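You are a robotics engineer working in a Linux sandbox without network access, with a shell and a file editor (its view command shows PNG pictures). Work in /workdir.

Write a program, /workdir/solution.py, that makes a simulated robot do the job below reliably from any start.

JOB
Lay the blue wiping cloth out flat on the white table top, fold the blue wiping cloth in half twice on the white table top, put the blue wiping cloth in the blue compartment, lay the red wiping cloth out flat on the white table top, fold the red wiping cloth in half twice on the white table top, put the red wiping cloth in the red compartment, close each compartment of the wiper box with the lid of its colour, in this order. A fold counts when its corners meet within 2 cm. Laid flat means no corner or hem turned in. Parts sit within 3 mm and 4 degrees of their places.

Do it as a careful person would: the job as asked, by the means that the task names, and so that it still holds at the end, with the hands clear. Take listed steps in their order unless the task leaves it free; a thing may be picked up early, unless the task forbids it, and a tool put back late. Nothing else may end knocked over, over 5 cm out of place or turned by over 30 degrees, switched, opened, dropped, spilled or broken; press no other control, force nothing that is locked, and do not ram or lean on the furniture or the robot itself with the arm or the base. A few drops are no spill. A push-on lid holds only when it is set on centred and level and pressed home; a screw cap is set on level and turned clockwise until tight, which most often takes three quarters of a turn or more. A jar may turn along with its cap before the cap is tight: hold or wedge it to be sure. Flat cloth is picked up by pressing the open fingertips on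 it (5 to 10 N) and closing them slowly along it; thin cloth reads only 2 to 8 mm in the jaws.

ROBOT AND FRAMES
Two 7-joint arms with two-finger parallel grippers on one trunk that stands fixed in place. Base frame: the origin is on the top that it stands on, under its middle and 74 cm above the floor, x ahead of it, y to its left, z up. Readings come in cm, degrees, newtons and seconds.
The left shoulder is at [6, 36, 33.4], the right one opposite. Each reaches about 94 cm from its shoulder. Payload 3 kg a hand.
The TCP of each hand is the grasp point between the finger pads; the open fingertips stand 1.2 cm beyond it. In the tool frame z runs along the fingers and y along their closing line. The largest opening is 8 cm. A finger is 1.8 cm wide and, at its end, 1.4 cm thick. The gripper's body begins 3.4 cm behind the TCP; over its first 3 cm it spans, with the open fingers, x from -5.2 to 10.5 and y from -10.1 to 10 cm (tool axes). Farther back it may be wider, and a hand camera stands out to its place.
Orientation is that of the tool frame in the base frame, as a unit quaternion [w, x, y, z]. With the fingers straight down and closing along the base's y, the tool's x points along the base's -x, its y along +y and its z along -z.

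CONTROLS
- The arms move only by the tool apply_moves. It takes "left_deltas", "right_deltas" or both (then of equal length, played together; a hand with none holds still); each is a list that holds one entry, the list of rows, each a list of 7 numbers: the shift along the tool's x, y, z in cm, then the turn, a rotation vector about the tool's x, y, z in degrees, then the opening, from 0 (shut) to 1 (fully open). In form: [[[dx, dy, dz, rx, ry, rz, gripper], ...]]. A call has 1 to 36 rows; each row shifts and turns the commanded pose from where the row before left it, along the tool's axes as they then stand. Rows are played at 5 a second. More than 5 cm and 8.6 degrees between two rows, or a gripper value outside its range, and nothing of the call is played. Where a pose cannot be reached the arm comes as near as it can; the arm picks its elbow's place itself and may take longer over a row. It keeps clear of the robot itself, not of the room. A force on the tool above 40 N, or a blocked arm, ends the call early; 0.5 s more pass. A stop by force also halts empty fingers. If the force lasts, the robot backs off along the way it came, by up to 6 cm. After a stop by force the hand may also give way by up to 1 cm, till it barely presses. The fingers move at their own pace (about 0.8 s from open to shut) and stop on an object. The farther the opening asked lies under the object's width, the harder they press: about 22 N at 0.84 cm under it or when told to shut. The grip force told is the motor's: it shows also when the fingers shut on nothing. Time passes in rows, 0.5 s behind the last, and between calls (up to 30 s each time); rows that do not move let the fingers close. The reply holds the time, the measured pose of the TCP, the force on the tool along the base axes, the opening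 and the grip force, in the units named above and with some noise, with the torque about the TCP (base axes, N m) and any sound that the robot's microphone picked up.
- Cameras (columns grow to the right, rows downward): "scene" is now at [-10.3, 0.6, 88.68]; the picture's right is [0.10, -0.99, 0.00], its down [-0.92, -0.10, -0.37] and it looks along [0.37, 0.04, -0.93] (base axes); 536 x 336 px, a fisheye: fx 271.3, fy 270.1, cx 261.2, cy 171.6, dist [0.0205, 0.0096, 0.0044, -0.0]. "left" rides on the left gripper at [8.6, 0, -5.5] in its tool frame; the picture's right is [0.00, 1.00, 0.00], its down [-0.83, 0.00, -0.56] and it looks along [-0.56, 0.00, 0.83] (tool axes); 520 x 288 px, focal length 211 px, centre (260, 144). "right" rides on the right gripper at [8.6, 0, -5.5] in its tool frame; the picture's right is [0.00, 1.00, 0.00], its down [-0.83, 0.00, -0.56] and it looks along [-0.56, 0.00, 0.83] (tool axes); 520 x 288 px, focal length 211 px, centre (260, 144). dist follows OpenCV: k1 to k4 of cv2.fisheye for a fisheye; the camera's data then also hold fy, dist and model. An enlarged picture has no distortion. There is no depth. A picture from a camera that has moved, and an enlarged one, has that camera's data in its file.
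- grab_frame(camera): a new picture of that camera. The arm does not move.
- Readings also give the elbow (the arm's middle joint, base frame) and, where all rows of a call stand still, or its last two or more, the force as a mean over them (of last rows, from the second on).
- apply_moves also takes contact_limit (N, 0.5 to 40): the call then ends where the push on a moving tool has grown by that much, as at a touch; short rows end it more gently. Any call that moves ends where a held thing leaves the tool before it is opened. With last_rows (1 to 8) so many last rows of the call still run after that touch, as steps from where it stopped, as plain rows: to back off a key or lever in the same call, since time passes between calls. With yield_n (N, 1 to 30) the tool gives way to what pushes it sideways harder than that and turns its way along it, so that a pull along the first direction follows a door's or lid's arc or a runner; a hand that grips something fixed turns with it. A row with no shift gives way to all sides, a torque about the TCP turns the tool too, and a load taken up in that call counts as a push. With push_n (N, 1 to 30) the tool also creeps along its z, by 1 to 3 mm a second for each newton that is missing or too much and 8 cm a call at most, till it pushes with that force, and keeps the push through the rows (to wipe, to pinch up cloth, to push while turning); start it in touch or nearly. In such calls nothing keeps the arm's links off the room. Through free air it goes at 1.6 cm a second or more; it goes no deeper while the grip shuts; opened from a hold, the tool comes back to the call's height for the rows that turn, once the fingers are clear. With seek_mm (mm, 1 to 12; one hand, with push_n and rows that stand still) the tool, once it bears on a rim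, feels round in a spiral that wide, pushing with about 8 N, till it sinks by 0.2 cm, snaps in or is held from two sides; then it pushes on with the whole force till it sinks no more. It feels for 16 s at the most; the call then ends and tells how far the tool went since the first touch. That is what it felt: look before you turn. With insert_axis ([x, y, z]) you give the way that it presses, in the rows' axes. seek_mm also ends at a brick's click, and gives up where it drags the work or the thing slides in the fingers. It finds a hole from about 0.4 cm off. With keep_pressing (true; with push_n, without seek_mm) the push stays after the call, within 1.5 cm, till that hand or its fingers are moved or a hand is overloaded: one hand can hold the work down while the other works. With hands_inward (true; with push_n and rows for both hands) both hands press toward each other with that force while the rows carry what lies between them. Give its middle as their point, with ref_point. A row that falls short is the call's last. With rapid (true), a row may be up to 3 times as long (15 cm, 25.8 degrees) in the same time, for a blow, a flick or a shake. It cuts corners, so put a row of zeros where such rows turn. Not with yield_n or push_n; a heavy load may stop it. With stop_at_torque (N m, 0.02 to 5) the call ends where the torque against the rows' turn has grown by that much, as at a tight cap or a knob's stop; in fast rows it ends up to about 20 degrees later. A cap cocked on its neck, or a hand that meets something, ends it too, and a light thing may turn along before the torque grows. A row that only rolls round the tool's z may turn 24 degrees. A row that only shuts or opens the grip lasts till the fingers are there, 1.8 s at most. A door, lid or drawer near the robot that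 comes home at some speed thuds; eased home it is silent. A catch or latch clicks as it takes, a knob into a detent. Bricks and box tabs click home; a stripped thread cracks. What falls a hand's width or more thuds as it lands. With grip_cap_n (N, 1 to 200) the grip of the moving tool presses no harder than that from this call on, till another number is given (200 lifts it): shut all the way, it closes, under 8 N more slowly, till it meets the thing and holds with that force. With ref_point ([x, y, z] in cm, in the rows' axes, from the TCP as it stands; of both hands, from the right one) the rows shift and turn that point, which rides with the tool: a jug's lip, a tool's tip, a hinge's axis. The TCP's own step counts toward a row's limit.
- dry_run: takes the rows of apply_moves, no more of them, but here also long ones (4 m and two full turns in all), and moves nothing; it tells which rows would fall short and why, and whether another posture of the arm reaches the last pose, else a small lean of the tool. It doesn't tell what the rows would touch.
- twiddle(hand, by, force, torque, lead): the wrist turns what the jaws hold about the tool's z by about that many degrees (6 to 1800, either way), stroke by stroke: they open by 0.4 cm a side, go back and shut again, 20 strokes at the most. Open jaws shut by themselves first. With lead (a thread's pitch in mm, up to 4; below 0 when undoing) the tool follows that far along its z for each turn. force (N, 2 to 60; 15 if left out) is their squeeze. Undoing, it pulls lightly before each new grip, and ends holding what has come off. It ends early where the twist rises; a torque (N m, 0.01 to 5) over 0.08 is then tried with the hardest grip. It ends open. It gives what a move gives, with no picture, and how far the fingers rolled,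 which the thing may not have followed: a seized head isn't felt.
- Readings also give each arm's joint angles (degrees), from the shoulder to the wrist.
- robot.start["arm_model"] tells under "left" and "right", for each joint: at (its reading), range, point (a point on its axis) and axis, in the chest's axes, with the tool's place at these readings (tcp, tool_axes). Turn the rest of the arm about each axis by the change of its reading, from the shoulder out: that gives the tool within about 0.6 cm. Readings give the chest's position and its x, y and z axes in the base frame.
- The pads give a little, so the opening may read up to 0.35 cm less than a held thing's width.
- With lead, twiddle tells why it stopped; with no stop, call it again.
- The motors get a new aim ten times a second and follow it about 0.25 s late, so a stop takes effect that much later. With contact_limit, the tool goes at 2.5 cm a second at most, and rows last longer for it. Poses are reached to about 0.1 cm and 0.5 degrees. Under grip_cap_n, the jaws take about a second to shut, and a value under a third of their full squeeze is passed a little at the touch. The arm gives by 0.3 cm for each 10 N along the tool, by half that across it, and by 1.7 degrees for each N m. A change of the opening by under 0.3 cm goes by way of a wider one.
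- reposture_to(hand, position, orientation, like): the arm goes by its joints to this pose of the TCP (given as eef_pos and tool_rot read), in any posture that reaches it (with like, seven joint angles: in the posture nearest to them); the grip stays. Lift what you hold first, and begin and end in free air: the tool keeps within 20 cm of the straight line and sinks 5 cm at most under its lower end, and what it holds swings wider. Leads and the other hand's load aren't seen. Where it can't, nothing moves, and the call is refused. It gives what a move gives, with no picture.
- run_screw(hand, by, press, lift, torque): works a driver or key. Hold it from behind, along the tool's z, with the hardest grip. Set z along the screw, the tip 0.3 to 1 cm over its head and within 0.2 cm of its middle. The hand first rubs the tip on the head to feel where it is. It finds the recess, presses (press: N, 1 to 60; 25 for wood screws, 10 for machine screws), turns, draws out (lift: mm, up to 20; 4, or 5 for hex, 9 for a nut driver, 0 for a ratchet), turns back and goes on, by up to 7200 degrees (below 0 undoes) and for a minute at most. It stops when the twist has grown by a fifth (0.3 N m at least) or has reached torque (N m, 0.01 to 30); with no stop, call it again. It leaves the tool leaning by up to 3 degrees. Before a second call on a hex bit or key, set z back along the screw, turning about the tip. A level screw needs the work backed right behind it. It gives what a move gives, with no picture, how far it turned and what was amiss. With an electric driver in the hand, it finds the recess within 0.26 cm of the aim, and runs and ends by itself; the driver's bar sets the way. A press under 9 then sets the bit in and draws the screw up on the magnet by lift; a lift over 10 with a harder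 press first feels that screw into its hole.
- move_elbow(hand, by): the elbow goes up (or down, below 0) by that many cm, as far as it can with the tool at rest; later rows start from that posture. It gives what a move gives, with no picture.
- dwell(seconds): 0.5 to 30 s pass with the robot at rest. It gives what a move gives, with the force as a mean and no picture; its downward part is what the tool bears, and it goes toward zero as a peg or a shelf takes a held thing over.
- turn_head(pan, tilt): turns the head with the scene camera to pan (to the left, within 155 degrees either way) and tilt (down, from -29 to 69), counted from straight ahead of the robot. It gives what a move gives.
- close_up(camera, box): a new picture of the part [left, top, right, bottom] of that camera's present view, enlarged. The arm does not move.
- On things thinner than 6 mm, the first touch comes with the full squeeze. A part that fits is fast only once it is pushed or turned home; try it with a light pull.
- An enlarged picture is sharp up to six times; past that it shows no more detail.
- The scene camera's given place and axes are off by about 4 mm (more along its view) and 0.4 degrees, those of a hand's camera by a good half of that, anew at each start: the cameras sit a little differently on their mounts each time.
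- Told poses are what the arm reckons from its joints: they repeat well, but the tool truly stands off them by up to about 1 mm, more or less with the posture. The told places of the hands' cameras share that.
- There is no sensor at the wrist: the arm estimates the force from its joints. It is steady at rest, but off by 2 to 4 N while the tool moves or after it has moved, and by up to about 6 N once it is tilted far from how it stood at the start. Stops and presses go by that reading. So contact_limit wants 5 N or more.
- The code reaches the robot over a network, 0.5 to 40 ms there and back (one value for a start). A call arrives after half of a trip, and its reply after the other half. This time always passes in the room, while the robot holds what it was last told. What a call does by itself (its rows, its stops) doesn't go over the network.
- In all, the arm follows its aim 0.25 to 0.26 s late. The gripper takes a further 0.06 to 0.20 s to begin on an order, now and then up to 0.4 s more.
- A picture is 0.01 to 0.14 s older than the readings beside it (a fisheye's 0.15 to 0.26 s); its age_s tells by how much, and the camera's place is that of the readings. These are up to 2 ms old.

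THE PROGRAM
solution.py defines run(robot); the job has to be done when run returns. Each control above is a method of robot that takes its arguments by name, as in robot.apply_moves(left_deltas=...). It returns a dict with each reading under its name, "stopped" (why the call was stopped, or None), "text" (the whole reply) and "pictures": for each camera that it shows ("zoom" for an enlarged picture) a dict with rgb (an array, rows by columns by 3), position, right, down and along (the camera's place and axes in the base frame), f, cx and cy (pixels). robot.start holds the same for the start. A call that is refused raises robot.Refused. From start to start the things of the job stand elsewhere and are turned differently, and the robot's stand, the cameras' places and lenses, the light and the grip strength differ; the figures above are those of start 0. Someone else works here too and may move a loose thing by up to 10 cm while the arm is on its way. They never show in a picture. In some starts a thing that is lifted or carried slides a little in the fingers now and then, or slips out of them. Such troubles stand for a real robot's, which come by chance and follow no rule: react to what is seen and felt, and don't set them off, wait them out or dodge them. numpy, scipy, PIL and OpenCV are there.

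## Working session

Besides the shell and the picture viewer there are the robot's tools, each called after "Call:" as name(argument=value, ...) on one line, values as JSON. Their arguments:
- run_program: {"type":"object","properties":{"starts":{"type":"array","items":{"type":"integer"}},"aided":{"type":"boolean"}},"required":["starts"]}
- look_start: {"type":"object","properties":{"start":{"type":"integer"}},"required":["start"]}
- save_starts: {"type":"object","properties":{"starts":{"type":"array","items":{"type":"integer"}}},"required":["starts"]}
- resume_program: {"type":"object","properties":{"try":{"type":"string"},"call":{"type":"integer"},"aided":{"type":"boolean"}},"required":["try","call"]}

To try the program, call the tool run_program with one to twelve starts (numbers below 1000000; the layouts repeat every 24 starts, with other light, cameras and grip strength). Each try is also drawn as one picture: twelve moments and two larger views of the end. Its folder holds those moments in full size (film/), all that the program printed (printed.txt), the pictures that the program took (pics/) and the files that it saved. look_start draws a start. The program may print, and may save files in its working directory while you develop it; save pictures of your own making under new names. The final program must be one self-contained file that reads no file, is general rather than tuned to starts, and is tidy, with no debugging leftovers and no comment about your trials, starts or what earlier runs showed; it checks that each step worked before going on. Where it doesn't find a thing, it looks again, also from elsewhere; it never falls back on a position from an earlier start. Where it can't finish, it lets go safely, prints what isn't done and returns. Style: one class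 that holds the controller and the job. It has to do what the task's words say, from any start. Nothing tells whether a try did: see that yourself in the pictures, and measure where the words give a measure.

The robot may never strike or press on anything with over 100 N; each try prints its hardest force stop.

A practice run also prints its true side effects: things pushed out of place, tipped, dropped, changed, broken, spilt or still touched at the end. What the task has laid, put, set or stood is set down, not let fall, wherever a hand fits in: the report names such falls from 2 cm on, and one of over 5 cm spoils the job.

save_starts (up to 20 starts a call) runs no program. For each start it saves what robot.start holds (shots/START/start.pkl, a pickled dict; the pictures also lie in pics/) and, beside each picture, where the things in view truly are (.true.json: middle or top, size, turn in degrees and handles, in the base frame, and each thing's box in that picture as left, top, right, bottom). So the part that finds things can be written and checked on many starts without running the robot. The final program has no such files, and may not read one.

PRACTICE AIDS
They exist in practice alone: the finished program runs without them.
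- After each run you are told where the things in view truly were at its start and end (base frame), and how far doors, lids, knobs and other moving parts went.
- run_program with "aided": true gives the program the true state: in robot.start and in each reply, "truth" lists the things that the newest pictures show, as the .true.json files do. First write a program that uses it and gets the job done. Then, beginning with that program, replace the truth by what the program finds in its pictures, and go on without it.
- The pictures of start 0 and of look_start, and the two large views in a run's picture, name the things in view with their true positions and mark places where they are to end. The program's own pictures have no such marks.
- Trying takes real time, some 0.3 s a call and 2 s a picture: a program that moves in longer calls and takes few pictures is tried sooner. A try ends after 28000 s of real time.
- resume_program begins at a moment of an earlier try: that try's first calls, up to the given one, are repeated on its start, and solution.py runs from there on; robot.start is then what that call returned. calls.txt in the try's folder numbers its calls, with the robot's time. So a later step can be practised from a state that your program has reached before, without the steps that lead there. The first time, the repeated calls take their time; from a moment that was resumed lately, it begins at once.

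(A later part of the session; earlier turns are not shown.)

```bash
cd /workdir && sed -n 800,1200p core.py
```

```text
        if np.abs(far_end - edge - 1.7 * AHEAD).max() > 1.2:
            return False
        edge[1] = far_end[1]
        scoop = self.scoop(edge[1])
        page = [pose(edge + x * AHEAD, z, 0, (lean, 0), 0) for x, z, lean in PAGE]
        if not (self.lead_pair(scoop[:2], splay, step=2) and self.lead_pair(scoop[2:], splay, step=0.4, hold=2)
                and self.holding(HANDS) and self.lead_pair(page, splay, step=2)):
            return False
        end = self.strip_bounds(colour, edge - 17 * AHEAD).diagonal() - 7.4 * LEFT
        if np.abs(end - edge + 17 * AHEAD).max() > 4:
            return False
        # A strip that is askew in the jaws lies askew, and its held end is turned as far the other way.
        way = unit((-27, end[1] - edge[1]))
        lay = [pose(end - short * way - 7.4 * way[1] * AHEAD, z, 2 * bearing(-way), 22 * way, 0) for short, z in ((4, 6.5), (2.15, 3))]
        return self.lead_pair(lay, splay, step=2) and self.release_pair(lay[-1] + pose((0, 0), 0.5, 0, (0, 0), 0), way, splay)

    def slide_to_edge(self, pad):
        """Press on the folded cloth and slide it until its spine juts out past the table."""
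        goal = pose((pad.middle[0] + JUT - pad.jut, self.lane + 12), yaw=-45)
        if not self.travel({"left": pose(pad.middle, 10, bearing(pad.way) - 45, (0, 0), 7)}):
            return False
        self.move({"left": [pose(z=TOUCH + 1.5)]}, step=3, hold=1)
        self.press({"left": pad.middle}, TOUCH + 0.25, 8)
        return self.move({"left": [goal, pose(z=4)]}, step=0.5)

    def stow(self, pad):
        """Scoop the folded cloth up by its spine and draw it, always borne from below, over the wall into its compartment."""
        seat = self.find_seat(pad.colour)
        if not seat:
            return False
        aside = 0.8 * np.linalg.norm(self.easy_lean("left", seat.middle))      # the lean that the wrist needs at the end
        scoop = self.scoop(pad.middle[1]) + pose((0, 0), 0, -90 - aside / 3, -aside * LEFT, 0)
        scoop[:, 2] = np.maximum(scoop[:, 2], 0.5)
        if not (self.travel({"left": np.r_[scoop[0, :2], 10, scoop[0, 3:]]}) and self.move({"left": scoop[:2]}, step=2)
                and self.move({"left": scoop[2:]}, step=0.4, hold=2) and self.holding(["left"])):
            return False
        way = across(heading(seat.angle))
        turn = [pose(pad.middle + 3.5 * heading(yaw + 90) - 5 * share, 4.5, yaw, aside * heading(yaw) + 15 * heading(yaw + 90))
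                for share, yaw in np.linspace((0, -90), (1, seat.angle), 5)]
        lay = [pose(seat.middle + ahead * way, z, lean=aside * heading(seat.angle)) for ahead, z in STOW_LAY]
        return (self.move({"left": turn + lay}, step=1.6)
                and self.move({"left": [pose(gap=3), pose(seat.middle + 4 * way, 6), pose(z=12)]}, step=1.5))

    def lies_stowed(self, colour):
        """Whether the folded cloth lies clear of the walls of its compartment, with no hem slipped out from under it."""
        camera = self.look_down(self.seats[colour].middle)
        seat = self.read_seat(camera, self.seats[colour])
        if not seat:
            return False
        view = self.top_view(camera, seat.middle - 11, seat.middle + 11, 10, 1.3)
        pad = self.read_cloth(view, colour) and self.read_pad(view)
        if not pad:
            return False
        walls = np.transpose([heading(seat.angle), heading(seat.angle + 90)])
        bright = view.image.min(2)
        white = np.argwhere((bright > 1.95 * np.median(bright[view.plain > 0])).T) / view.scale + view.low
        from_wall = OPENING / 2 - np.abs((white - seat.middle) @ walls).max(1)
        white = white[(from_wall > -0.6) & (np.abs(from_wall - 0.3) > 0.35)]       # the foot of the walls is pale too
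        corners = pad.middle + 7.5 * (WAYS + np.roll(WAYS, 1, 0)) @ pad.axes
        self.extents = [np.percentile(np.abs((white - pad.middle) @ pad.axes.T), 99.95), np.abs((corners - seat.middle) @ walls).max()]
        return self.extents[0] < 9.3 and self.extents[1] < OPENING / 2 + 1.3

    def fetch_back(self, colour):
        """Lift a cloth that has come undone out of its compartment and bring it back to the work place."""
        seat = self.seats[colour]
        lean = np.linalg.norm(self.easy_lean("left", seat.middle))
        spot = seat.middle - 2 * self.chance.random() * LEFT
        grasp = pose(spot, 12, seat.angle - 40, 1.2 * lean * heading(seat.angle - 40), 6)
        if self.pinch({"left": grasp}, thickness=0.5 + lean / 100):
            self.move({"left": [pose(z=15), pose(spot + 8 * AHEAD, 40, lean=(20, 0)),
                                pose((self.table_end - 20, self.lane), lean=(0, 0))]}, step=2.5)

    # ------------------------------------------------------------------ box and lids

    def fit_square(self, view, layer, middle, angle, side, edges=(0, 90, 180, 270)):
        """Settle a square onto the edges where a layer falls off outward; None unless they are all there."""
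        turns, alongs = (grid.ravel() for grid in np.meshgrid(edges, np.linspace(-7, 7, 11), indexing="ij"))
        for reach in (2.5, 1.0, 0.5):
            outward, sideways = heading(angle + turns).T, heading(angle + turns + 90).T
            depths = np.arange(-reach, reach, 0.025)
            points = middle + (side / 2 + depths[:, None, None]) * outward + alongs[:, None] * sideways
            profiles = np.mean([self.sample(view, layer, points + slide * sideways) for slide in np.arange(-0.6, 0.7, 0.1)], 0)
            falls = profiles[:-8] - profiles[8:]
            offsets = depths[falls.argmax(0) + 4]
            effects = np.c_[outward, -np.radians(alongs), np.full(len(turns), 0.5)]
            change = np.zeros(4)
            for tolerance in (2, 1, 0.5, 0.25, 0.12, 0.06, 0.06):
                weights = 1 / np.hypot(tolerance, offsets - effects @ change)
                change = np.linalg.lstsq(effects * weights[:, None], offsets * weights, rcond=None)[0]
            middle, angle, side = middle + change[:2], angle + change[2], side + change[3]
        seen = (np.abs(offsets - effects @ change) < 0.2) & (falls.max(0) > 0.04)
        seen = seen.reshape(len(edges), -1).mean(1).min()
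        return SimpleNamespace(middle=middle, angle=angle, side=side, seen=seen) if seen > 0.5 else None

    def look_down(self, xy, z=21, yaw=0):
        """A picture of the left hand's camera from straight above that point."""
        self.move({"left": self.arc("left", pose(xy + 4 * heading(yaw), z, yaw, 34 * heading(yaw), 8), 15)}, hold=2)
        return self.picture("left")

    def read_seat(self, camera, guess):
        """The opening of a compartment, which is darker than its rim."""
        view = self.top_view(camera, guess.middle - 14, guess.middle + 14, 20, RIM)
        seat = self.fit_square(view, -view.image.min(2), guess.middle, guess.angle, OPENING)
        return seat if seat and abs(seat.side - OPENING) < 0.6 else None

    def side_view(self, camera, height):
        """A top view of the part of the table where the box and the lids are."""
        return self.top_view(camera, (0, self.lane + 10), (self.table_end + 10, self.lane + 100), 5, height)

    def seats_in_sight(self, camera, colour):
        """Rough places of the squares of that colour that are about as large as a compartment."""
        view = self.side_view(camera, 1)
        squares = map(cv2.minAreaRect, self.outlines(view, self.painted(view, colour, 0.15), 150))
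        return [SimpleNamespace(middle=np.array(middle), angle=nearest_turn(angle, 0, 90))
                for middle, sides, angle in squares if 16 < min(sides) and max(sides) < 25]

    def lids_in_sight(self, camera, colour):
        """Rough places of the lids of that colour, known by their handles: dark bars with the colour all round them."""
        view = self.side_view(camera, 4)
        painted, lids = self.painted(view, colour, 0.15), []
        for outline in self.outlines(view, 1 - painted, 5):
            middle, sides, angle = cv2.minAreaRect(outline)
            ring = middle + 6.5 * heading(np.arange(0, 360, 10)).T
            if 4.5 < max(sides) < 11 and min(sides) < 5 and self.sample(view, painted, ring).mean() > 0.85:
                lids.append(SimpleNamespace(middle=np.array(middle), angle=angle + 90 * (sides[1] > sides[0]),
                                            side=LID, colour=colour, top=None))
        return lids

    def search(self, finder, colour):
        """Look over the box and what lies beside it, from one place after the other."""
        for x, y in ((36, 24), (28, 38), (46, 36), (36, 8)):
            yield from finder(self.look_down(np.array([x, self.box_side + y]), 38), colour)

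    def find_seat(self, colour):
        """The exact place of an open compartment, or None."""
        for guess in chain([self.seats[colour]], self.search(self.seats_in_sight, colour)):
            seat = self.read_seat(self.look_down(guess.middle), guess)
            if seat:
                self.seats[colour] = seat
                return seat
        return None

    def calibrate(self):
        """See one compartment from opposite turns of the hand: what differs is the error of its camera."""
        for hand in HANDS:
            self.centre_camera(hand)
        seat = self.find_seat("blue")
        cameras = [self.look_down(seat.middle, yaw=yaw) for yaw in (90, -90)] if seat else []
        seen = [self.read_seat(camera, seat) for camera in cameras]
        if seen and all(seen):
            error = (seen[1].middle - seen[0].middle) / 2
            nearer = (cameras[0]["position"][2] - RIM) * (1 - 2 * OPENING / (seen[0].side + seen[1].side))
            self.hand_errors["left"] += [error @ cameras[0]["right"][:2], error @ cameras[0]["down"][:2], nearer]

    def measure_edge(self):
        """Find the far edge of the table from close by; that also tells how far off the scene camera saw it."""
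        rough = np.array([self.table_end, self.lane + 20])
        self.table_end = self.far_edge(self.look_down(rough - 3 * AHEAD), rough - (5, 15), rough + (5, 15), 20)
        self.scene_shift[0] = self.table_end - rough[0]

    def read_lid(self, camera, colour, guess, height, edges=(0, 90, 180, 270)):
        """The exact place of a lid, with the height of its plate from how large it looks."""
        view = self.top_view(camera, guess.middle - 15, guess.middle + 15, 20, height)
        chroma = view.image[..., 2 * (colour == "blue")] - view.image[..., 1]
        lid = self.fit_square(view, chroma, guess.middle, guess.angle, guess.side, edges)
        if lid:
            place = camera["position"] + (np.r_[lid.middle, height] - camera["position"]) * LID / lid.side
            lid.middle, lid.top, lid.colour = place[:2], place[2], colour
        return lid

    def find_lid(self, colour, near=None):
        """A lid as seen from straight above it, or None. One that lies aslant is no square and has no known height."""
        for guess in chain(filter(None, [near]), self.search(self.lids_in_sight, colour)):
            above = guess.middle
            for _ in range(3):
                camera = self.look_down(above)
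                lids = self.lids_in_sight(camera, colour)
                if not lids:
                    break
                if np.linalg.norm(lids[0].middle - above) < 3:
                    return self.read_lid(camera, colour, lids[0], 3) or lids[0]
                above = lids[0].middle
        return None

    @staticmethod
    def lid_grip(place, top, gap):
        """The pose on the handle of a lid at that place; the wrist leans along the handle, away from the shoulder."""
        yaw = nearest_turn(place.angle, bearing(place.middle - SHOULDER["left"]) - 5, 180)
        return pose(place.middle, top + 1.95, yaw, 28 * heading(yaw), gap)

    def held_lid(self, colour):
        """Where the lid in the hand is, by the three edges that the hand's camera sees; None if it is not level."""
        aim = self.aim["left"]
        guess = SimpleNamespace(middle=aim[:2], angle=aim[3], side=LID)
        return self.read_lid(self.picture("left"), colour, guess, aim[2] - 1.95, edges=(90, 180, 270))

    def take_lid(self, lid):
        """Grip a lid by its handle; where its height is not known, the fingertips feel for it."""
        if not self.travel({"left": self.lid_grip(lid, (lid.top or RIM + 3) + 5, 5)}, 15):
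            return False
        arrived = self.move({"left": [self.lid_grip(lid, lid.top or LID_TOP, 5)]}, step=1, contact_limit=12 if lid.top else 6)
        return (arrived or not lid.top) and self.move({"left": [pose(gap=0)]}) and 1 < self.width("left") < 2.5

    def move_lid(self, lid, place, top):
        """Carry a lid over that place, trim it, press it down there lightly and let it go."""
        over = self.lid_grip(place, RIM + 4, 0)
        if self.take_lid(lid) and self.move({"left": self.arc("left", over, self.aim["left"][2] + 8.6)}, step=2.5):
            self.move({"left": [self.lid_grip(place, top + 2, 0)]}, step=1.5, hold=1, contact_limit=12)
            held = self.held_lid(lid.colour)
            trim = place.middle - held.middle if held else 0
            self.move({"left": [pose(place.middle + trim, top + 3.4), pose(z=top + 1.55)]}, step=0.25, contact_limit=10)
        self.move({"left": [pose(gap=5), pose(), pose(z=15)]}, step=2.5)

    def close(self, colour):
        """Set the lid on its compartment until it is seen to sit there, centred and home."""
        for _ in range(12):
            lid = self.find_lid(colour, self.lids.get(colour))
            if not lid:
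                return False
            if lid.top and lid.top < 3:
                self.lid_rests.setdefault(colour, lid)
                place, top = self.find_seat(colour), SEATED
                lid = self.find_lid(colour, lid)
            elif lid.top and np.abs([*(lid.middle - self.seats[colour].middle), lid.top - SEATED]).max() < 0.25:
                return True
            else:           # it lies aslant, or sits badly and hides its seat, so it goes back to the table first
                place, top = self.lid_rests.get(colour), LID_TOP
            if not lid or not place:
                return False
            self.move_lid(lid, place, top)
            self.lids[colour] = place
        return False

    # ------------------------------------------------------------------ the job

    def put_away(self, colour, other):
        """Look at the cloth and take the step that its shape calls for, until it lies in its compartment."""
        misses = clearings = turn_overs = 0
        areas = []                              # how much of the table the cloth covered before each smoothing
        folds, stroked = 0, False               # a shape counts as folded only if the steps before have led to it
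        self.held_edge = LEFT
        for _ in range(ROUNDS):
            self.park()
            cloth = self.find_cloth(colour)
            if not cloth:
                if misses > 4:
                    return False
                self.fetch_back(colour)
                misses, folds = misses + 1, 0
                continue
            if other and clearings < 4 and self.clear_work_place(other, cloth):
                clearings += 1
                continue
            stuck = misses % 4 == 3
            flat = not stuck and self.fits(cloth, (6, 6), 1.75 if stroked else 1.35, 2.0)
            stroked = not flat and not stroked and self.fits(cloth, (6, 6), 2.3, 2.0) and self.stroke(cloth)
            if stroked:
                continue
            flat = flat and self.crease_grasps(cloth)
            if flat and turn_overs < 2 and self.corner_shortfall(cloth) > 1.6:
                flat, turn_overs = False, turn_overs + 1
            pad = folds == 2 and not stuck and cloth.area < 280 and self.neat_pad(cloth)
            strip = folds and not stuck and self.jutting_strip(cloth)
            if pad and (abs(pad.jut - JUT) > 0.7 or abs(bearing(pad.way)) > 6):
                worked = self.slide_to_edge(pad)
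            elif pad:
                worked = self.stow(pad)
                if worked and self.lies_stowed(colour):
                    return True
            elif strip:
                worked, folds = self.fold_again(strip, colour), 2
            elif flat:
                worked, folds = self.fold_once(cloth), 1
            else:
                self.park()
                areas = [cloth.area] if folds else areas + [cloth.area]
                if len(areas) > 1 and 650 < areas[-1] < areas[-2] + 15:
                    self.held_edge = np.zeros(2)        # a hem that is turned in falls open only if it hangs lowest
                if len(areas) > 4 and max(areas[-4:]) < areas[-5] + 60:
                    stuck, areas = True, []
                worked, folds = self.smooth(cloth, stuck, misses % 4), 0
            misses = 0 if worked else misses + 1
        return False

    def get_ready(self):
        """Clear the view, find the box and true up the hand cameras."""
        self.park()
        for pan in (0, 25, -15, 45):
            self.call("turn_head", pan=pan, tilt=58)
            if self.survey():
                self.calibrate()
                self.measure_edge()
                return True
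        return False

    def run(self):
        steps = [("find the wiper box", self.get_ready),
                 ("flatten, fold and put away the blue cloth", self.put_away, "blue", "red"),
                 ("flatten, fold and put away the red cloth", self.put_away, "red", None),
                 ("close the blue compartment", self.close, "blue"),
                 ("close the red compartment", self.close, "red"),
                 ("see that the blue lid still sits", self.close, "blue")]
        try:
            while steps and steps[0][1](*steps[0][2:]):
                steps.pop(0)
        except self.robot.Refused as refusal:
            print("The robot refused a move:", refusal)
        self.park()
        for name, *_ in steps:
            print("Not done:", name)


def run(robot):
    WiperJob(robot).run()
```

```bash
cd /workdir && cat dev.py; echo ------; cat tools/exp_e.py; echo -----; cat tools/setrun.py; ls
```

```text
import time, pickle, os, traceback
def R(x, n=1):
    return str(np.round(np.asarray(x, float), n).tolist()).replace(' ', '')
class Dev(WiperJob):
    cap = 1e9; extents = 0; stowing = False; accept = False; variants = None
    def __init__(s, robot):
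        s.lf = open('log.txt', 'w'); s.t0 = time.time(); s.n = 0; s.k = 0; s.truth = {}
        if 'left_eef_pos' not in robot.start: robot.start.update(robot.dwell(seconds=0.5))
        super().__init__(robot)
    def go(s, f=None, **k):
        s.__dict__.update(k)
        try: (f or Dev.run)(s)
        except TimeoutError: pass
        except Exception: s.log('>> ev CRASH'); s.log(traceback.format_exc()); print('crash')
    def log(s, *a): print('[%d %.0f|%.0f]' % (s.k, s.state['time_s'], time.time() - s.t0), *a, file=s.lf, flush=True)
    def call(s, control, **a):
        s.k += 1
        if s.state['time_s'] > s.cap: raise TimeoutError
        try: r = super().call(control, **a)
        except s.robot.Refused as e: s.log('>> REFUSED', control, e); raise
        if isinstance(r.get('truth'), list): s.truth.update({t['name']: t for t in r['truth']})
        if control in ('apply_moves', 'reposture_to'):
            for h in HANDS:
                if h + '_deltas' in a or a.get('hand') == h:
                    s.log(control[:3], h[0], R(r[h + '_eef_pos'], 2), 'F', R(r[h + '_wrist_force'], 0), 'w', r[h + '_gripper_width'], 'q', R(r[h + '_joint angles'], 0).replace('.0', ''))
            if r['stopped']: s.log('>> STOP', r['stopped'][:90])
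            for l in r['text'].split('\n'):
                if 'reach' in l or 'sound' in l or 'heard' in l: s.log('>> !', l[:200])
        return r
    def tru(s, colour):
        t = s.truth.get(colour + ' wiping cloth')
        if not t: return ''
        c = np.array(t['own_corners']); d = np.sort(np.linalg.norm(c[:, None] - c, axis=2), 1)
        return 'open %.2f top %.1f pair %.1f all %.1f %s' % (t['lies_open'], t['top_z'], d[:, 1].max(), d.max(), R(c))
    def save(s, view, name, marks=()):
        im = np.clip(view.image * 190, 0, 255).astype(np.uint8)
        for p, c in marks: cv2.circle(im, tuple(int(v) for v in (np.asarray(p)[:2] - view.low) * view.scale), 4, c, -1)
        s.n += 1; cv2.imwrite('v%02d_%s.png' % (s.n, name), im.transpose(1, 0, 2)[::-1, ::-1, ::-1])
    def find_cloth(s, colour):
        c = super().find_cloth(colour)
        if c:
            t = s.truth.get(colour + ' wiping cloth')
            s.save(c, 'c%d' % s.k, [(m, (0, 255, 0)) for f in c.facets for m in f.middles] + [(p, (255, 0, 255)) for p in (t['own_corners'] if t else [])])
            q = [(k, s.rectangle(c, k)) for k in ((6, 6), (3, 3))]
            s.log('>> see v%02d' % s.n, 'area %.0f' % c.area, [len(f.cells) for f in c.facets], *['%s lack %.1f exc %.1f' % (k, r.lack, r.excess) for k, r in q if r], s.tru(colour))
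        return c
    def sight_cloth(s, hand, cloth):
        r = super().sight_cloth(hand, cloth); s.log('> shift', hand, R(r.shift, 2), '%.2f' % r.likeness); return r
    def line_offset(s, *a):
        r = super().line_offset(*a); s.log('> line %.2f' % r); return r
    def pinch(s, grasps, *a, **k):
        r = super().pinch(grasps, *a, **k); s.log('>> pinch', r, *['%s %s w%.2f' % (h[0], R(g[[0, 1, 3]], 0).replace('.0', ''), s.width(h)) for h, g in grasps.items()]); s.stowing and s.shot(['left']); return r
    def survey(s):
        r = super().survey(); s.log('> survey' if r else '> NO survey', s.seats and s.box_side, s.table_end); return r
    def tt(s, n):
        t = s.truth.get(n); return '%s %s yaw %s tilt %s' % (n, R(t.get('centre', t.get('top'))), t['yaw'], t.get('tilt')) if t else ''
    def read_seat(s, camera, guess):
        r = super().read_seat(camera, guess); s.log('>> seat', r and R([*r.middle, r.angle, r.side], 2), s.tt('wiper box')); return r
    def read_lid(s, camera, colour, *a, **k):
        r = super().read_lid(camera, colour, *a, **k); s.log('>> lid', r and R([*r.middle, r.angle, r.top], 2), s.tt(colour + ' lid'), s.tt('wiper box')); return r
    def calibrate(s):
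        super().calibrate(); s.log('>> calib', R(list(s.hand_errors.values()), 2))
    def lies_stowed(s, colour):
        s.extents = 0; r = super().lies_stowed(colour)
        s.save(s.top_view(s.state['pictures']['left'], s.seats[colour].middle - 13, s.seats[colour].middle + 13, 10, 1.2), 'box%d' % s.k); s.log('>> inbox', r, R(s.extents), s.tru(colour))
        return r or s.accept
    def stroke(s, q): s.log('>> stroke'); return super().stroke(q)
    def fetch_back(s, c): s.log('>> fetch'); return super().fetch_back(c)
    folding = None; layers = 0
    def corners(s): return np.array(s.truth[s.folding + ' wiping cloth']['own_corners'])
    def fold_once(s, c): s.log('>> fold1'); s.colour = c.colour; return super().fold_once(c)
    def jutting_strip(s, c):
        r = super().jutting_strip(c); s.colour = c.colour; q = s.last_rect
        if hasattr(q, 'jut'): s.log('>> strip', bool(r), R([*q.end, bearing(q.way), q.jut, q.stray]), s.tru(c.colour))
        return r
    def rectangle(s, *a): s.last_rect = super().rectangle(*a); return s.last_rect
    def fold_again(s, *q):
        v = {k: np.random.default_rng().choice(c) for k, c in (s.variants or {}).items()}; s.__dict__.update(v)
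        s.log('>> fold2', *v.values()); s.folding = s.colour
        try: return super().fold_again(*q)
        finally: s.folding = None
    def lead_pair(s, st, *a, **k):
        r = super().lead_pair(st, *a, **k)
        if s.folding and st[-1][6] == 0: s.log('>> held', s.width('right'), s.width('left'), s.tru(s.folding)); s.shot(HANDS)
        return r
    def strip_bounds(s, c, e):
        r = super().strip_bounds(c, e); s.log('>> corner', r is not None and R(r, 2), R(e), s.tru(c)); return r
    def measure_edge(s): super().measure_edge(); s.log('>> edge %.2f %.2f' % (s.table_end, s.scene_shift[0]))
    filming = False; shots = ()
    def shot(s, hands, box=[185, 148, 335, 288]):
        if not s.filming: return
        s.shots += tuple(cv2.resize(s.call('close_up', camera=h, box=box)['pictures']['zoom']['rgb'], (225, 210), interpolation=cv2.INTER_AREA) for h in hands)
        L = list(s.shots) + [s.shots[0] * 0] * (-len(s.shots) % 6)
        cv2.imwrite('shots.png', (255 * (np.vstack([np.hstack(L[i:i + 6]) for i in range(0, len(L), 6)])[:, :, ::-1] / 255) ** .6).astype(np.uint8))
    def stow(s, pad):
        s.stowing = True
        try: return super().stow(pad)
        finally: s.stowing = False
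    def move(s, paths, *a, **k):
        if not s.stowing or k.get('step') not in (0.4, 1.6, 1.5): return super().move(paths, *a, **k)
        p = paths['left']; cuts = [0, 5, 6, 8, 10, 11, 99] if s.filming and k['step'] == 1.6 else [0, 2, 99] if s.filming and k['step'] == 1.5 else [0, 99]
        for i, j in zip(cuts, cuts[1:]):
            if not len(p[i:j]): break
            r = super().move({'left': p[i:j]}, *a, **k); s.log('>> stow', r, s.width('left'), s.tru(s.colour)); s.shot(['left'], [110, 48, 410, 288])
            if not r: break
        return r
    def neat_pad(s, c):
        s.last_pad = None; s.gap = -1; r = super().neat_pad(c); p = s.last_pad; e = 0
        if p:
            pl = (p.view.outline - p.middle) @ np.transpose([p.way, across(p.way)]); e = np.r_[pl.max(0), -pl.min(0), 100 * p.view.area / np.ptp(pl, axis=0).prod(), bearing(p.way), p.jut, min(s.gap, 99)]
            s.save(p.view, 'pad%d' % s.k)
        s.log('>> pad', bool(r), R(e), s.tru(c.colour))
        return p if s.accept and p and np.max(e[:4]) < 10 else r
    def corner_gap(s, *a): s.gap = super().corner_gap(*a); return s.gap
    def read_pad(s, v):
        s.last_pad = super().read_pad(v)
        if s.last_pad: s.last_pad.view = v
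        return s.last_pad
    def corner_shortfall(s, c):
        r = super().corner_shortfall(c); t = s.truth.get(c.colour + ' wiping cloth')
        s.log('>> ev cor%.1f' % r + ('(%.1f)' % max(t['own_corners'], key=lambda p: p[0] - p[1])[2] if t else '')); return r
    def clear_work_place(s, *a):
        r = super().clear_work_place(*a)
        if r: s.log('>> ev clr')
        return r
    def move_lid(s, lid, *a): s.log('>> ev lid'); return super().move_lid(lid, *a)
    def close(s, c):
        r = super().close(c); s.log('>> ev %s%s@%.0f' % (c, 'OK' if r else 'FAIL', s.state['time_s'])); return r
class Exp(Dev):
    done = ()
    def move_lid(s, lid, place, top):
        if lid.colour in s.done: return super().move_lid(lid, place, top)
        s.done += (lid.colour,); u = np.random.default_rng().uniform(0.25, 0.9)
        s.take_lid(lid); a = s.aim['left'].copy(); b = s.lid_grip(place, RIM + 4, 0); a[2] = 11.5; g = a + u * (b - a)
        s.move({'left': [a, g]}, step=2.5); s.move({'left': [pose(z=8)]}, step=0.5, contact_limit=6); s.move({'left': [pose(gap=5), pose(), pose(z=15)]}, step=2.5); s.log('>> ev drop%.2f' % u)
def f(s):
    s.get_ready(); s.close('blue'); s.close('red'); s.close('blue')
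def run(robot):
    Exp(robot).go(f, cap=500)
------
class Exp(Dev):
    box = [160, 128, 360, 288]
    def shot(s, hands, box=None):
        if not box: return
        s.shots += tuple(cv2.resize(s.call('close_up', camera=h, box=box or s.box)['pictures']['zoom']['rgb'], (400, 320), interpolation=cv2.INTER_AREA)[::-1, ::SIDE[h]] for h in hands if h == 'left' or box)
        L = list(s.shots) + [s.shots[0] * 0] * (-len(s.shots) % 4)
        cv2.imwrite('shots.png', (255 * (np.vstack([np.hstack(L[i:i + 4]) for i in range(0, len(L), 4)])[:, :, ::-1] / 255) ** 0.6).astype(np.uint8))
    def look(s, name, hands=('left',)):
        s.shot(hands); s.log('> T', name, s.width('right'), s.width('left'), s.tru('blue'))
def f(s):
    s.park(); s.survey(); s.table_end = 61.9
    for k in s.seats.values(): k.middle[1] = 39
    s.scene_shift[1] = 0.4
    s.put_away('blue', None)
def run(robot):
    Exp(robot).go(f, cap=330, filming=False, accept=True)
-----
import sys; sys.path.insert(0,'/workdir/tools'); from ed import *
d=Src('/workdir/dev.py'); d.t=d.t[:d.t.index('class Exp' if 'class Exp' in d.t else 'def run(robot)')]+sys.stdin.read(); d.save()
base.py
core.py
dev.py
exp.py
old
pics
runs
shots
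solution.py
start0
tools
view
```

```bash
cd /workdir && python3 tools/setrun.py < tools/exp_e.py && tail -5 solution.py && cat tools/sm.py | head -60 && cat tools/ps.py && cat tools/ed.py
```

```text
    for k in s.seats.values(): k.middle[1] = 39
    s.scene_shift[1] = 0.4
    s.put_away('blue', None)
def run(robot):
    Exp(robot).go(f, cap=330, filming=False, accept=True)
#!/usr/bin/env python3
# sm.py RUN [starts]: one compact line of events per start
import sys,glob,re
run=sys.argv[1]
for d in sorted(glob.glob(f'/workdir/runs/{run}_*'),key=lambda d:int(d.split('start')[1])):
    if len(sys.argv)>2 and d.split('start')[1] not in sys.argv[2:]: continue
    o=[]
    for l in open(d+'/log.txt'):
        if '>> see' in l:
            v=re.search(r'v(\d+) area (\d+)',l); m=re.search(r'\((\d), (\d)\) lack (\S+) exc (\S+)',l); t=re.search(r'pair (\S+) all (\S+)',l)
            if m and m[2]=='6': o.append(f'{v[1]}:F{m[3]}')
            elif m and float(m[3])<3: o.append(f"{v[1]}:{'S' if m[1]=='6' else 'P'}{m[3]}/{m[4]}"+(f"({t[1] if m[1]=='6' else t[2]})" if t else ''))
            else: o.append(str(round(int(v[2])/8.4)))
        elif '>> pinch' in l:
            w=re.findall(r' w(\S+)',l); k='H' if len(w)==2 else l.split()[5]
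            o.append((k if 'True' in l else k+'x')+('['+','.join(x.lstrip('0') for x in w)+']' if o and o[-1].startswith('fold2') else ''))
        elif '>> fold' in l: o.append('_'.join(l.split()[3:]))
        elif '>> strip' in l: t=re.search(r'pair (\S+)',l); o.append('S'+l.split()[4][0]+(f'({t[1]})' if t else ''))
        elif '>> held' in l:
            if o[-1].startswith('fold2'): o.append('['+','.join(x.lstrip('0') for x in l.split()[4:6])+']')
        elif '>> stroke' in l: o.append('st')
        elif '>> fetch' in l: o.append('FETCH')
        elif '>> inbox' in l or '>> pad' in l: t=re.search(r'all (\S+)',l); o.append(('BOX' if 'inbox' in l else 'PAD')+l.split()[4][0]+(f'({t[1]})' if t else '')+('@'+l.split()[1].split('|')[0] if 'inbox' in l else ''))
        elif 'STOP' in l: o.append('!'+('force' if 'force' in l else 'left' if 'left the' in l else 'block' if 'block' in l else 'touch')+l.split()[0][1:])
        elif '>> !' in l: o.append('!'+('reach' if 'reach' in l else 'snd')+l.split()[0][1:])
        elif 'REFUSED' in l: o.append('!REF')
        elif '>> ev' in l: o.append('_'.join(l.split()[4:]))
    print(d.split('start')[1]+':',' '.join(o))
#!/usr/bin/env python3
# ps.py RUN: per fold: corner offsets in layer order (top outer, top inner, bottom inner, bottom outer)
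import sys,glob,re,json,numpy as np
def C(l): m=re.search(r'all \S+ (\[\[.*\]\])',l); return np.array(json.loads(m[1])) if m else None
def f(x): return ' '.join('%4.1f'%v for v in np.ravel(x))
for d in sorted(glob.glob(f'/workdir/runs/{sys.argv[1]}_*')):
    n=0
    for l in open(d+'/log.txt'):
        if '>> see' in l: last=C(l)
        if '>> fold1' in l:
            c=last-last.mean(0); o=[np.argmax(c[:,:2]@w) for w in ((-1,-1),(1,-1),(1,1),(-1,1))]; flat=last[o,2]
        if '>> strip' in l: st=C(l)[o]; jut=json.loads(l.split()[5])[3]; n=0; h=[]
        if '>> held' in l: h.append(C(l)[o])
        if '>> pad' in l and n==0:
            n=1; c=C(l)[o]; print('\n'+d[-4:],'flat',f(flat),'|st',f(st[:,2]),'j%.1f'%jut,'b',f(h[-1][:2,2]),'|x',f(c[:3,0]-c[3,0]),'y',f(c[:3,1]-c[3,1]),'z',f(c[:3,2]),l.split()[4][0],l.split()[5],re.search(r'all (\S+)',l)[1],end='')
        if '>> inbox' in l:
            c=C(l)[o]; print('\n'+' '*50,'box %4.1f %4.1f'%tuple(c[3,:2]),'   |x',f(c[:3,1]-c[3,1]),'y',f(c[3,0]-c[:3,0]),'z',f(c[:3,2]-.4),l.split()[4][0],l.split()[5],re.search(r'all (\S+)',l)[1],end='')
print()
import re
class Src:
    def __init__(s,f='/workdir/core.py'): s.f=f; s.t=open(f).read()
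    def rep(s,a,b):
        assert s.t.count(a)==1,(s.t.count(a),a); s.t=s.t.replace(a,b)
    def span(s,name):
        m=re.search(r'(    @\w+\n)?    def %s\(.*?\n(?=\n(    @|    def |    # ---|\n)|\Z)'%name,s.t,re.S); assert m,name; return m.span()
    def method(s,name,text):
        a,b=s.span(name); s.t=s.t[:a]+(text.strip('\n')+'\n'+s.t[b:] if text else s.t[b+1:])
    def after(s,name,text):
        a,b=s.span(name); s.t=s.t[:b]+'\n'+text.strip('\n')+'\n'+s.t[b:]
    def save(s):
        open(s.f,'w').write(s.t); t=open('/workdir/core.py').read()+open('/workdir/dev.py').read(); compile(t,'solution.py','exec'); open('/workdir/solution.py','w').write(t)
```

Call:
resume_program(try="040_start3", call=81, aided=true)

```text
start 3: the program ran to its end; ended at 306 s after 71 calls; force stops 0; side effects: none; picture: runs/098_start3/film.png
truly, at the start (base frame, cm): blue wiping cloth middle [48.5, -15.3, 1.8], its own corners [[47.1, -16.9, 0.1], [41.3, -9.3, 3.0], [44.9, -18.1, 5.2], [58.4, -21.1, 0.1]], 25% lying open; white table top top [19.5, 11.0, 0.0], turned 90.0 degrees; blue compartment top [48.3, 39.0, 0.4], turned 90.0 degrees; red wiping cloth middle [22.5, -16.7, 1.5], its own corners [[23.2, -27.4, 0.1], [26.2, -18.1, 0.1], [31.3, -6.5, 0.1], [14.7, -11.4, 0.1]], 32% lying open; red compartment top [28.7, 39.0, 0.4], turned 90.0 degrees; blue lid middle [14.7, 65.6, 1.8], turned 129.0 degrees; red lid middle [48.7, 61.6, 1.8], turned 94.0 degrees
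truly, at the end (base frame, cm): blue wiping cloth middle [47.8, 38.1, 0.8], its own corners [[41.5, 30.6, 1.0], [41.5, 30.4, 0.8], [41.3, 30.5, 0.6], [41.3, 30.9, 0.5]], 26% lying open; white table top top [19.5, 11.0, 0.0], turned 90.0 degrees; blue compartment top [48.3, 39.0, 0.4], turned 90.0 degrees; red wiping cloth middle [47.6, -47.1, 2.2], its own corners [[45.8, -52.2, 0.1], [52.6, -44.9, 0.1], [56.3, -51.2, 0.5], [48.3, -45.9, 0.2]], 19% lying open; red compartment top [28.7, 39.0, 0.4], turned 90.0 degrees; blue lid middle [14.7, 65.6, 1.8], turned 129.0 degrees; red lid middle [48.7, 61.6, 1.8], turned 94.0 degrees; wiper box middle [38.5, 39.0, 2.5], turned 90.0 degrees
```

```bash
cd /workdir && python3 tools/sm.py 098; python3 tools/ps.py 098; grep '>> pad' runs/098*/log.txt
```

```text
3: 01:F0.9 cor0.5(0.4) fold1 H 48 ST(1.2) fold2 [.27,.27] 03:P1.0/0.9(0.5) PADT(0.5) 23 PADT(0.6) BOXT(0.6)@306

art3 flat  0.3  0.4  0.1  0.1 |st -0.7  0.5  0.5  0.4 j1.6 b  3.7  3.5 |x  0.2  0.0 -0.1 y  0.0 -0.1  0.1 z  0.6  0.4  0.2 T [6.9,7.3,7.1,7.1,95.9,1.1,-2.5,0.8] 0.5
                                                   box 41.3 30.9    |x -0.3 -0.5 -0.4 y -0.2 -0.2  0.0 z  0.6  0.4  0.2 T [7.7,8.3] 0.6
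[41 250|176] >> pad True [6.9,7.3,7.1,7.1,95.9,1.1,-2.5,0.8] open 0.26 top 1.5 pair 0.3 all 0.5 [[44.9,3.2,0.6],[44.7,3.1,0.4],[44.6,3.3,0.2],[44.7,3.2,0.1]]
[58 277|230] >> pad True [6.9,7.3,7.1,7.1,96.1,-0.1,2.1,0.9] open 0.27 top 1.6 pair 0.3 all 0.6 [[49.6,17.7,0.7],[49.5,17.7,0.4],[49.3,17.9,0.2],[49.5,17.8,0.1]]
```

```bash
cd /workdir && cp core.py old/core_0520.py && echo "def run(robot): Dev(robot).go(cap=1300)" | python3 tools/setrun.py && tail -3 solution.py
```

```text
    def close(s, c):
        r = super().close(c); s.log('>> ev %s%s@%.0f' % (c, 'OK' if r else 'FAIL', s.state['time_s'])); return r
def run(robot): Dev(robot).go(cap=1300)
```

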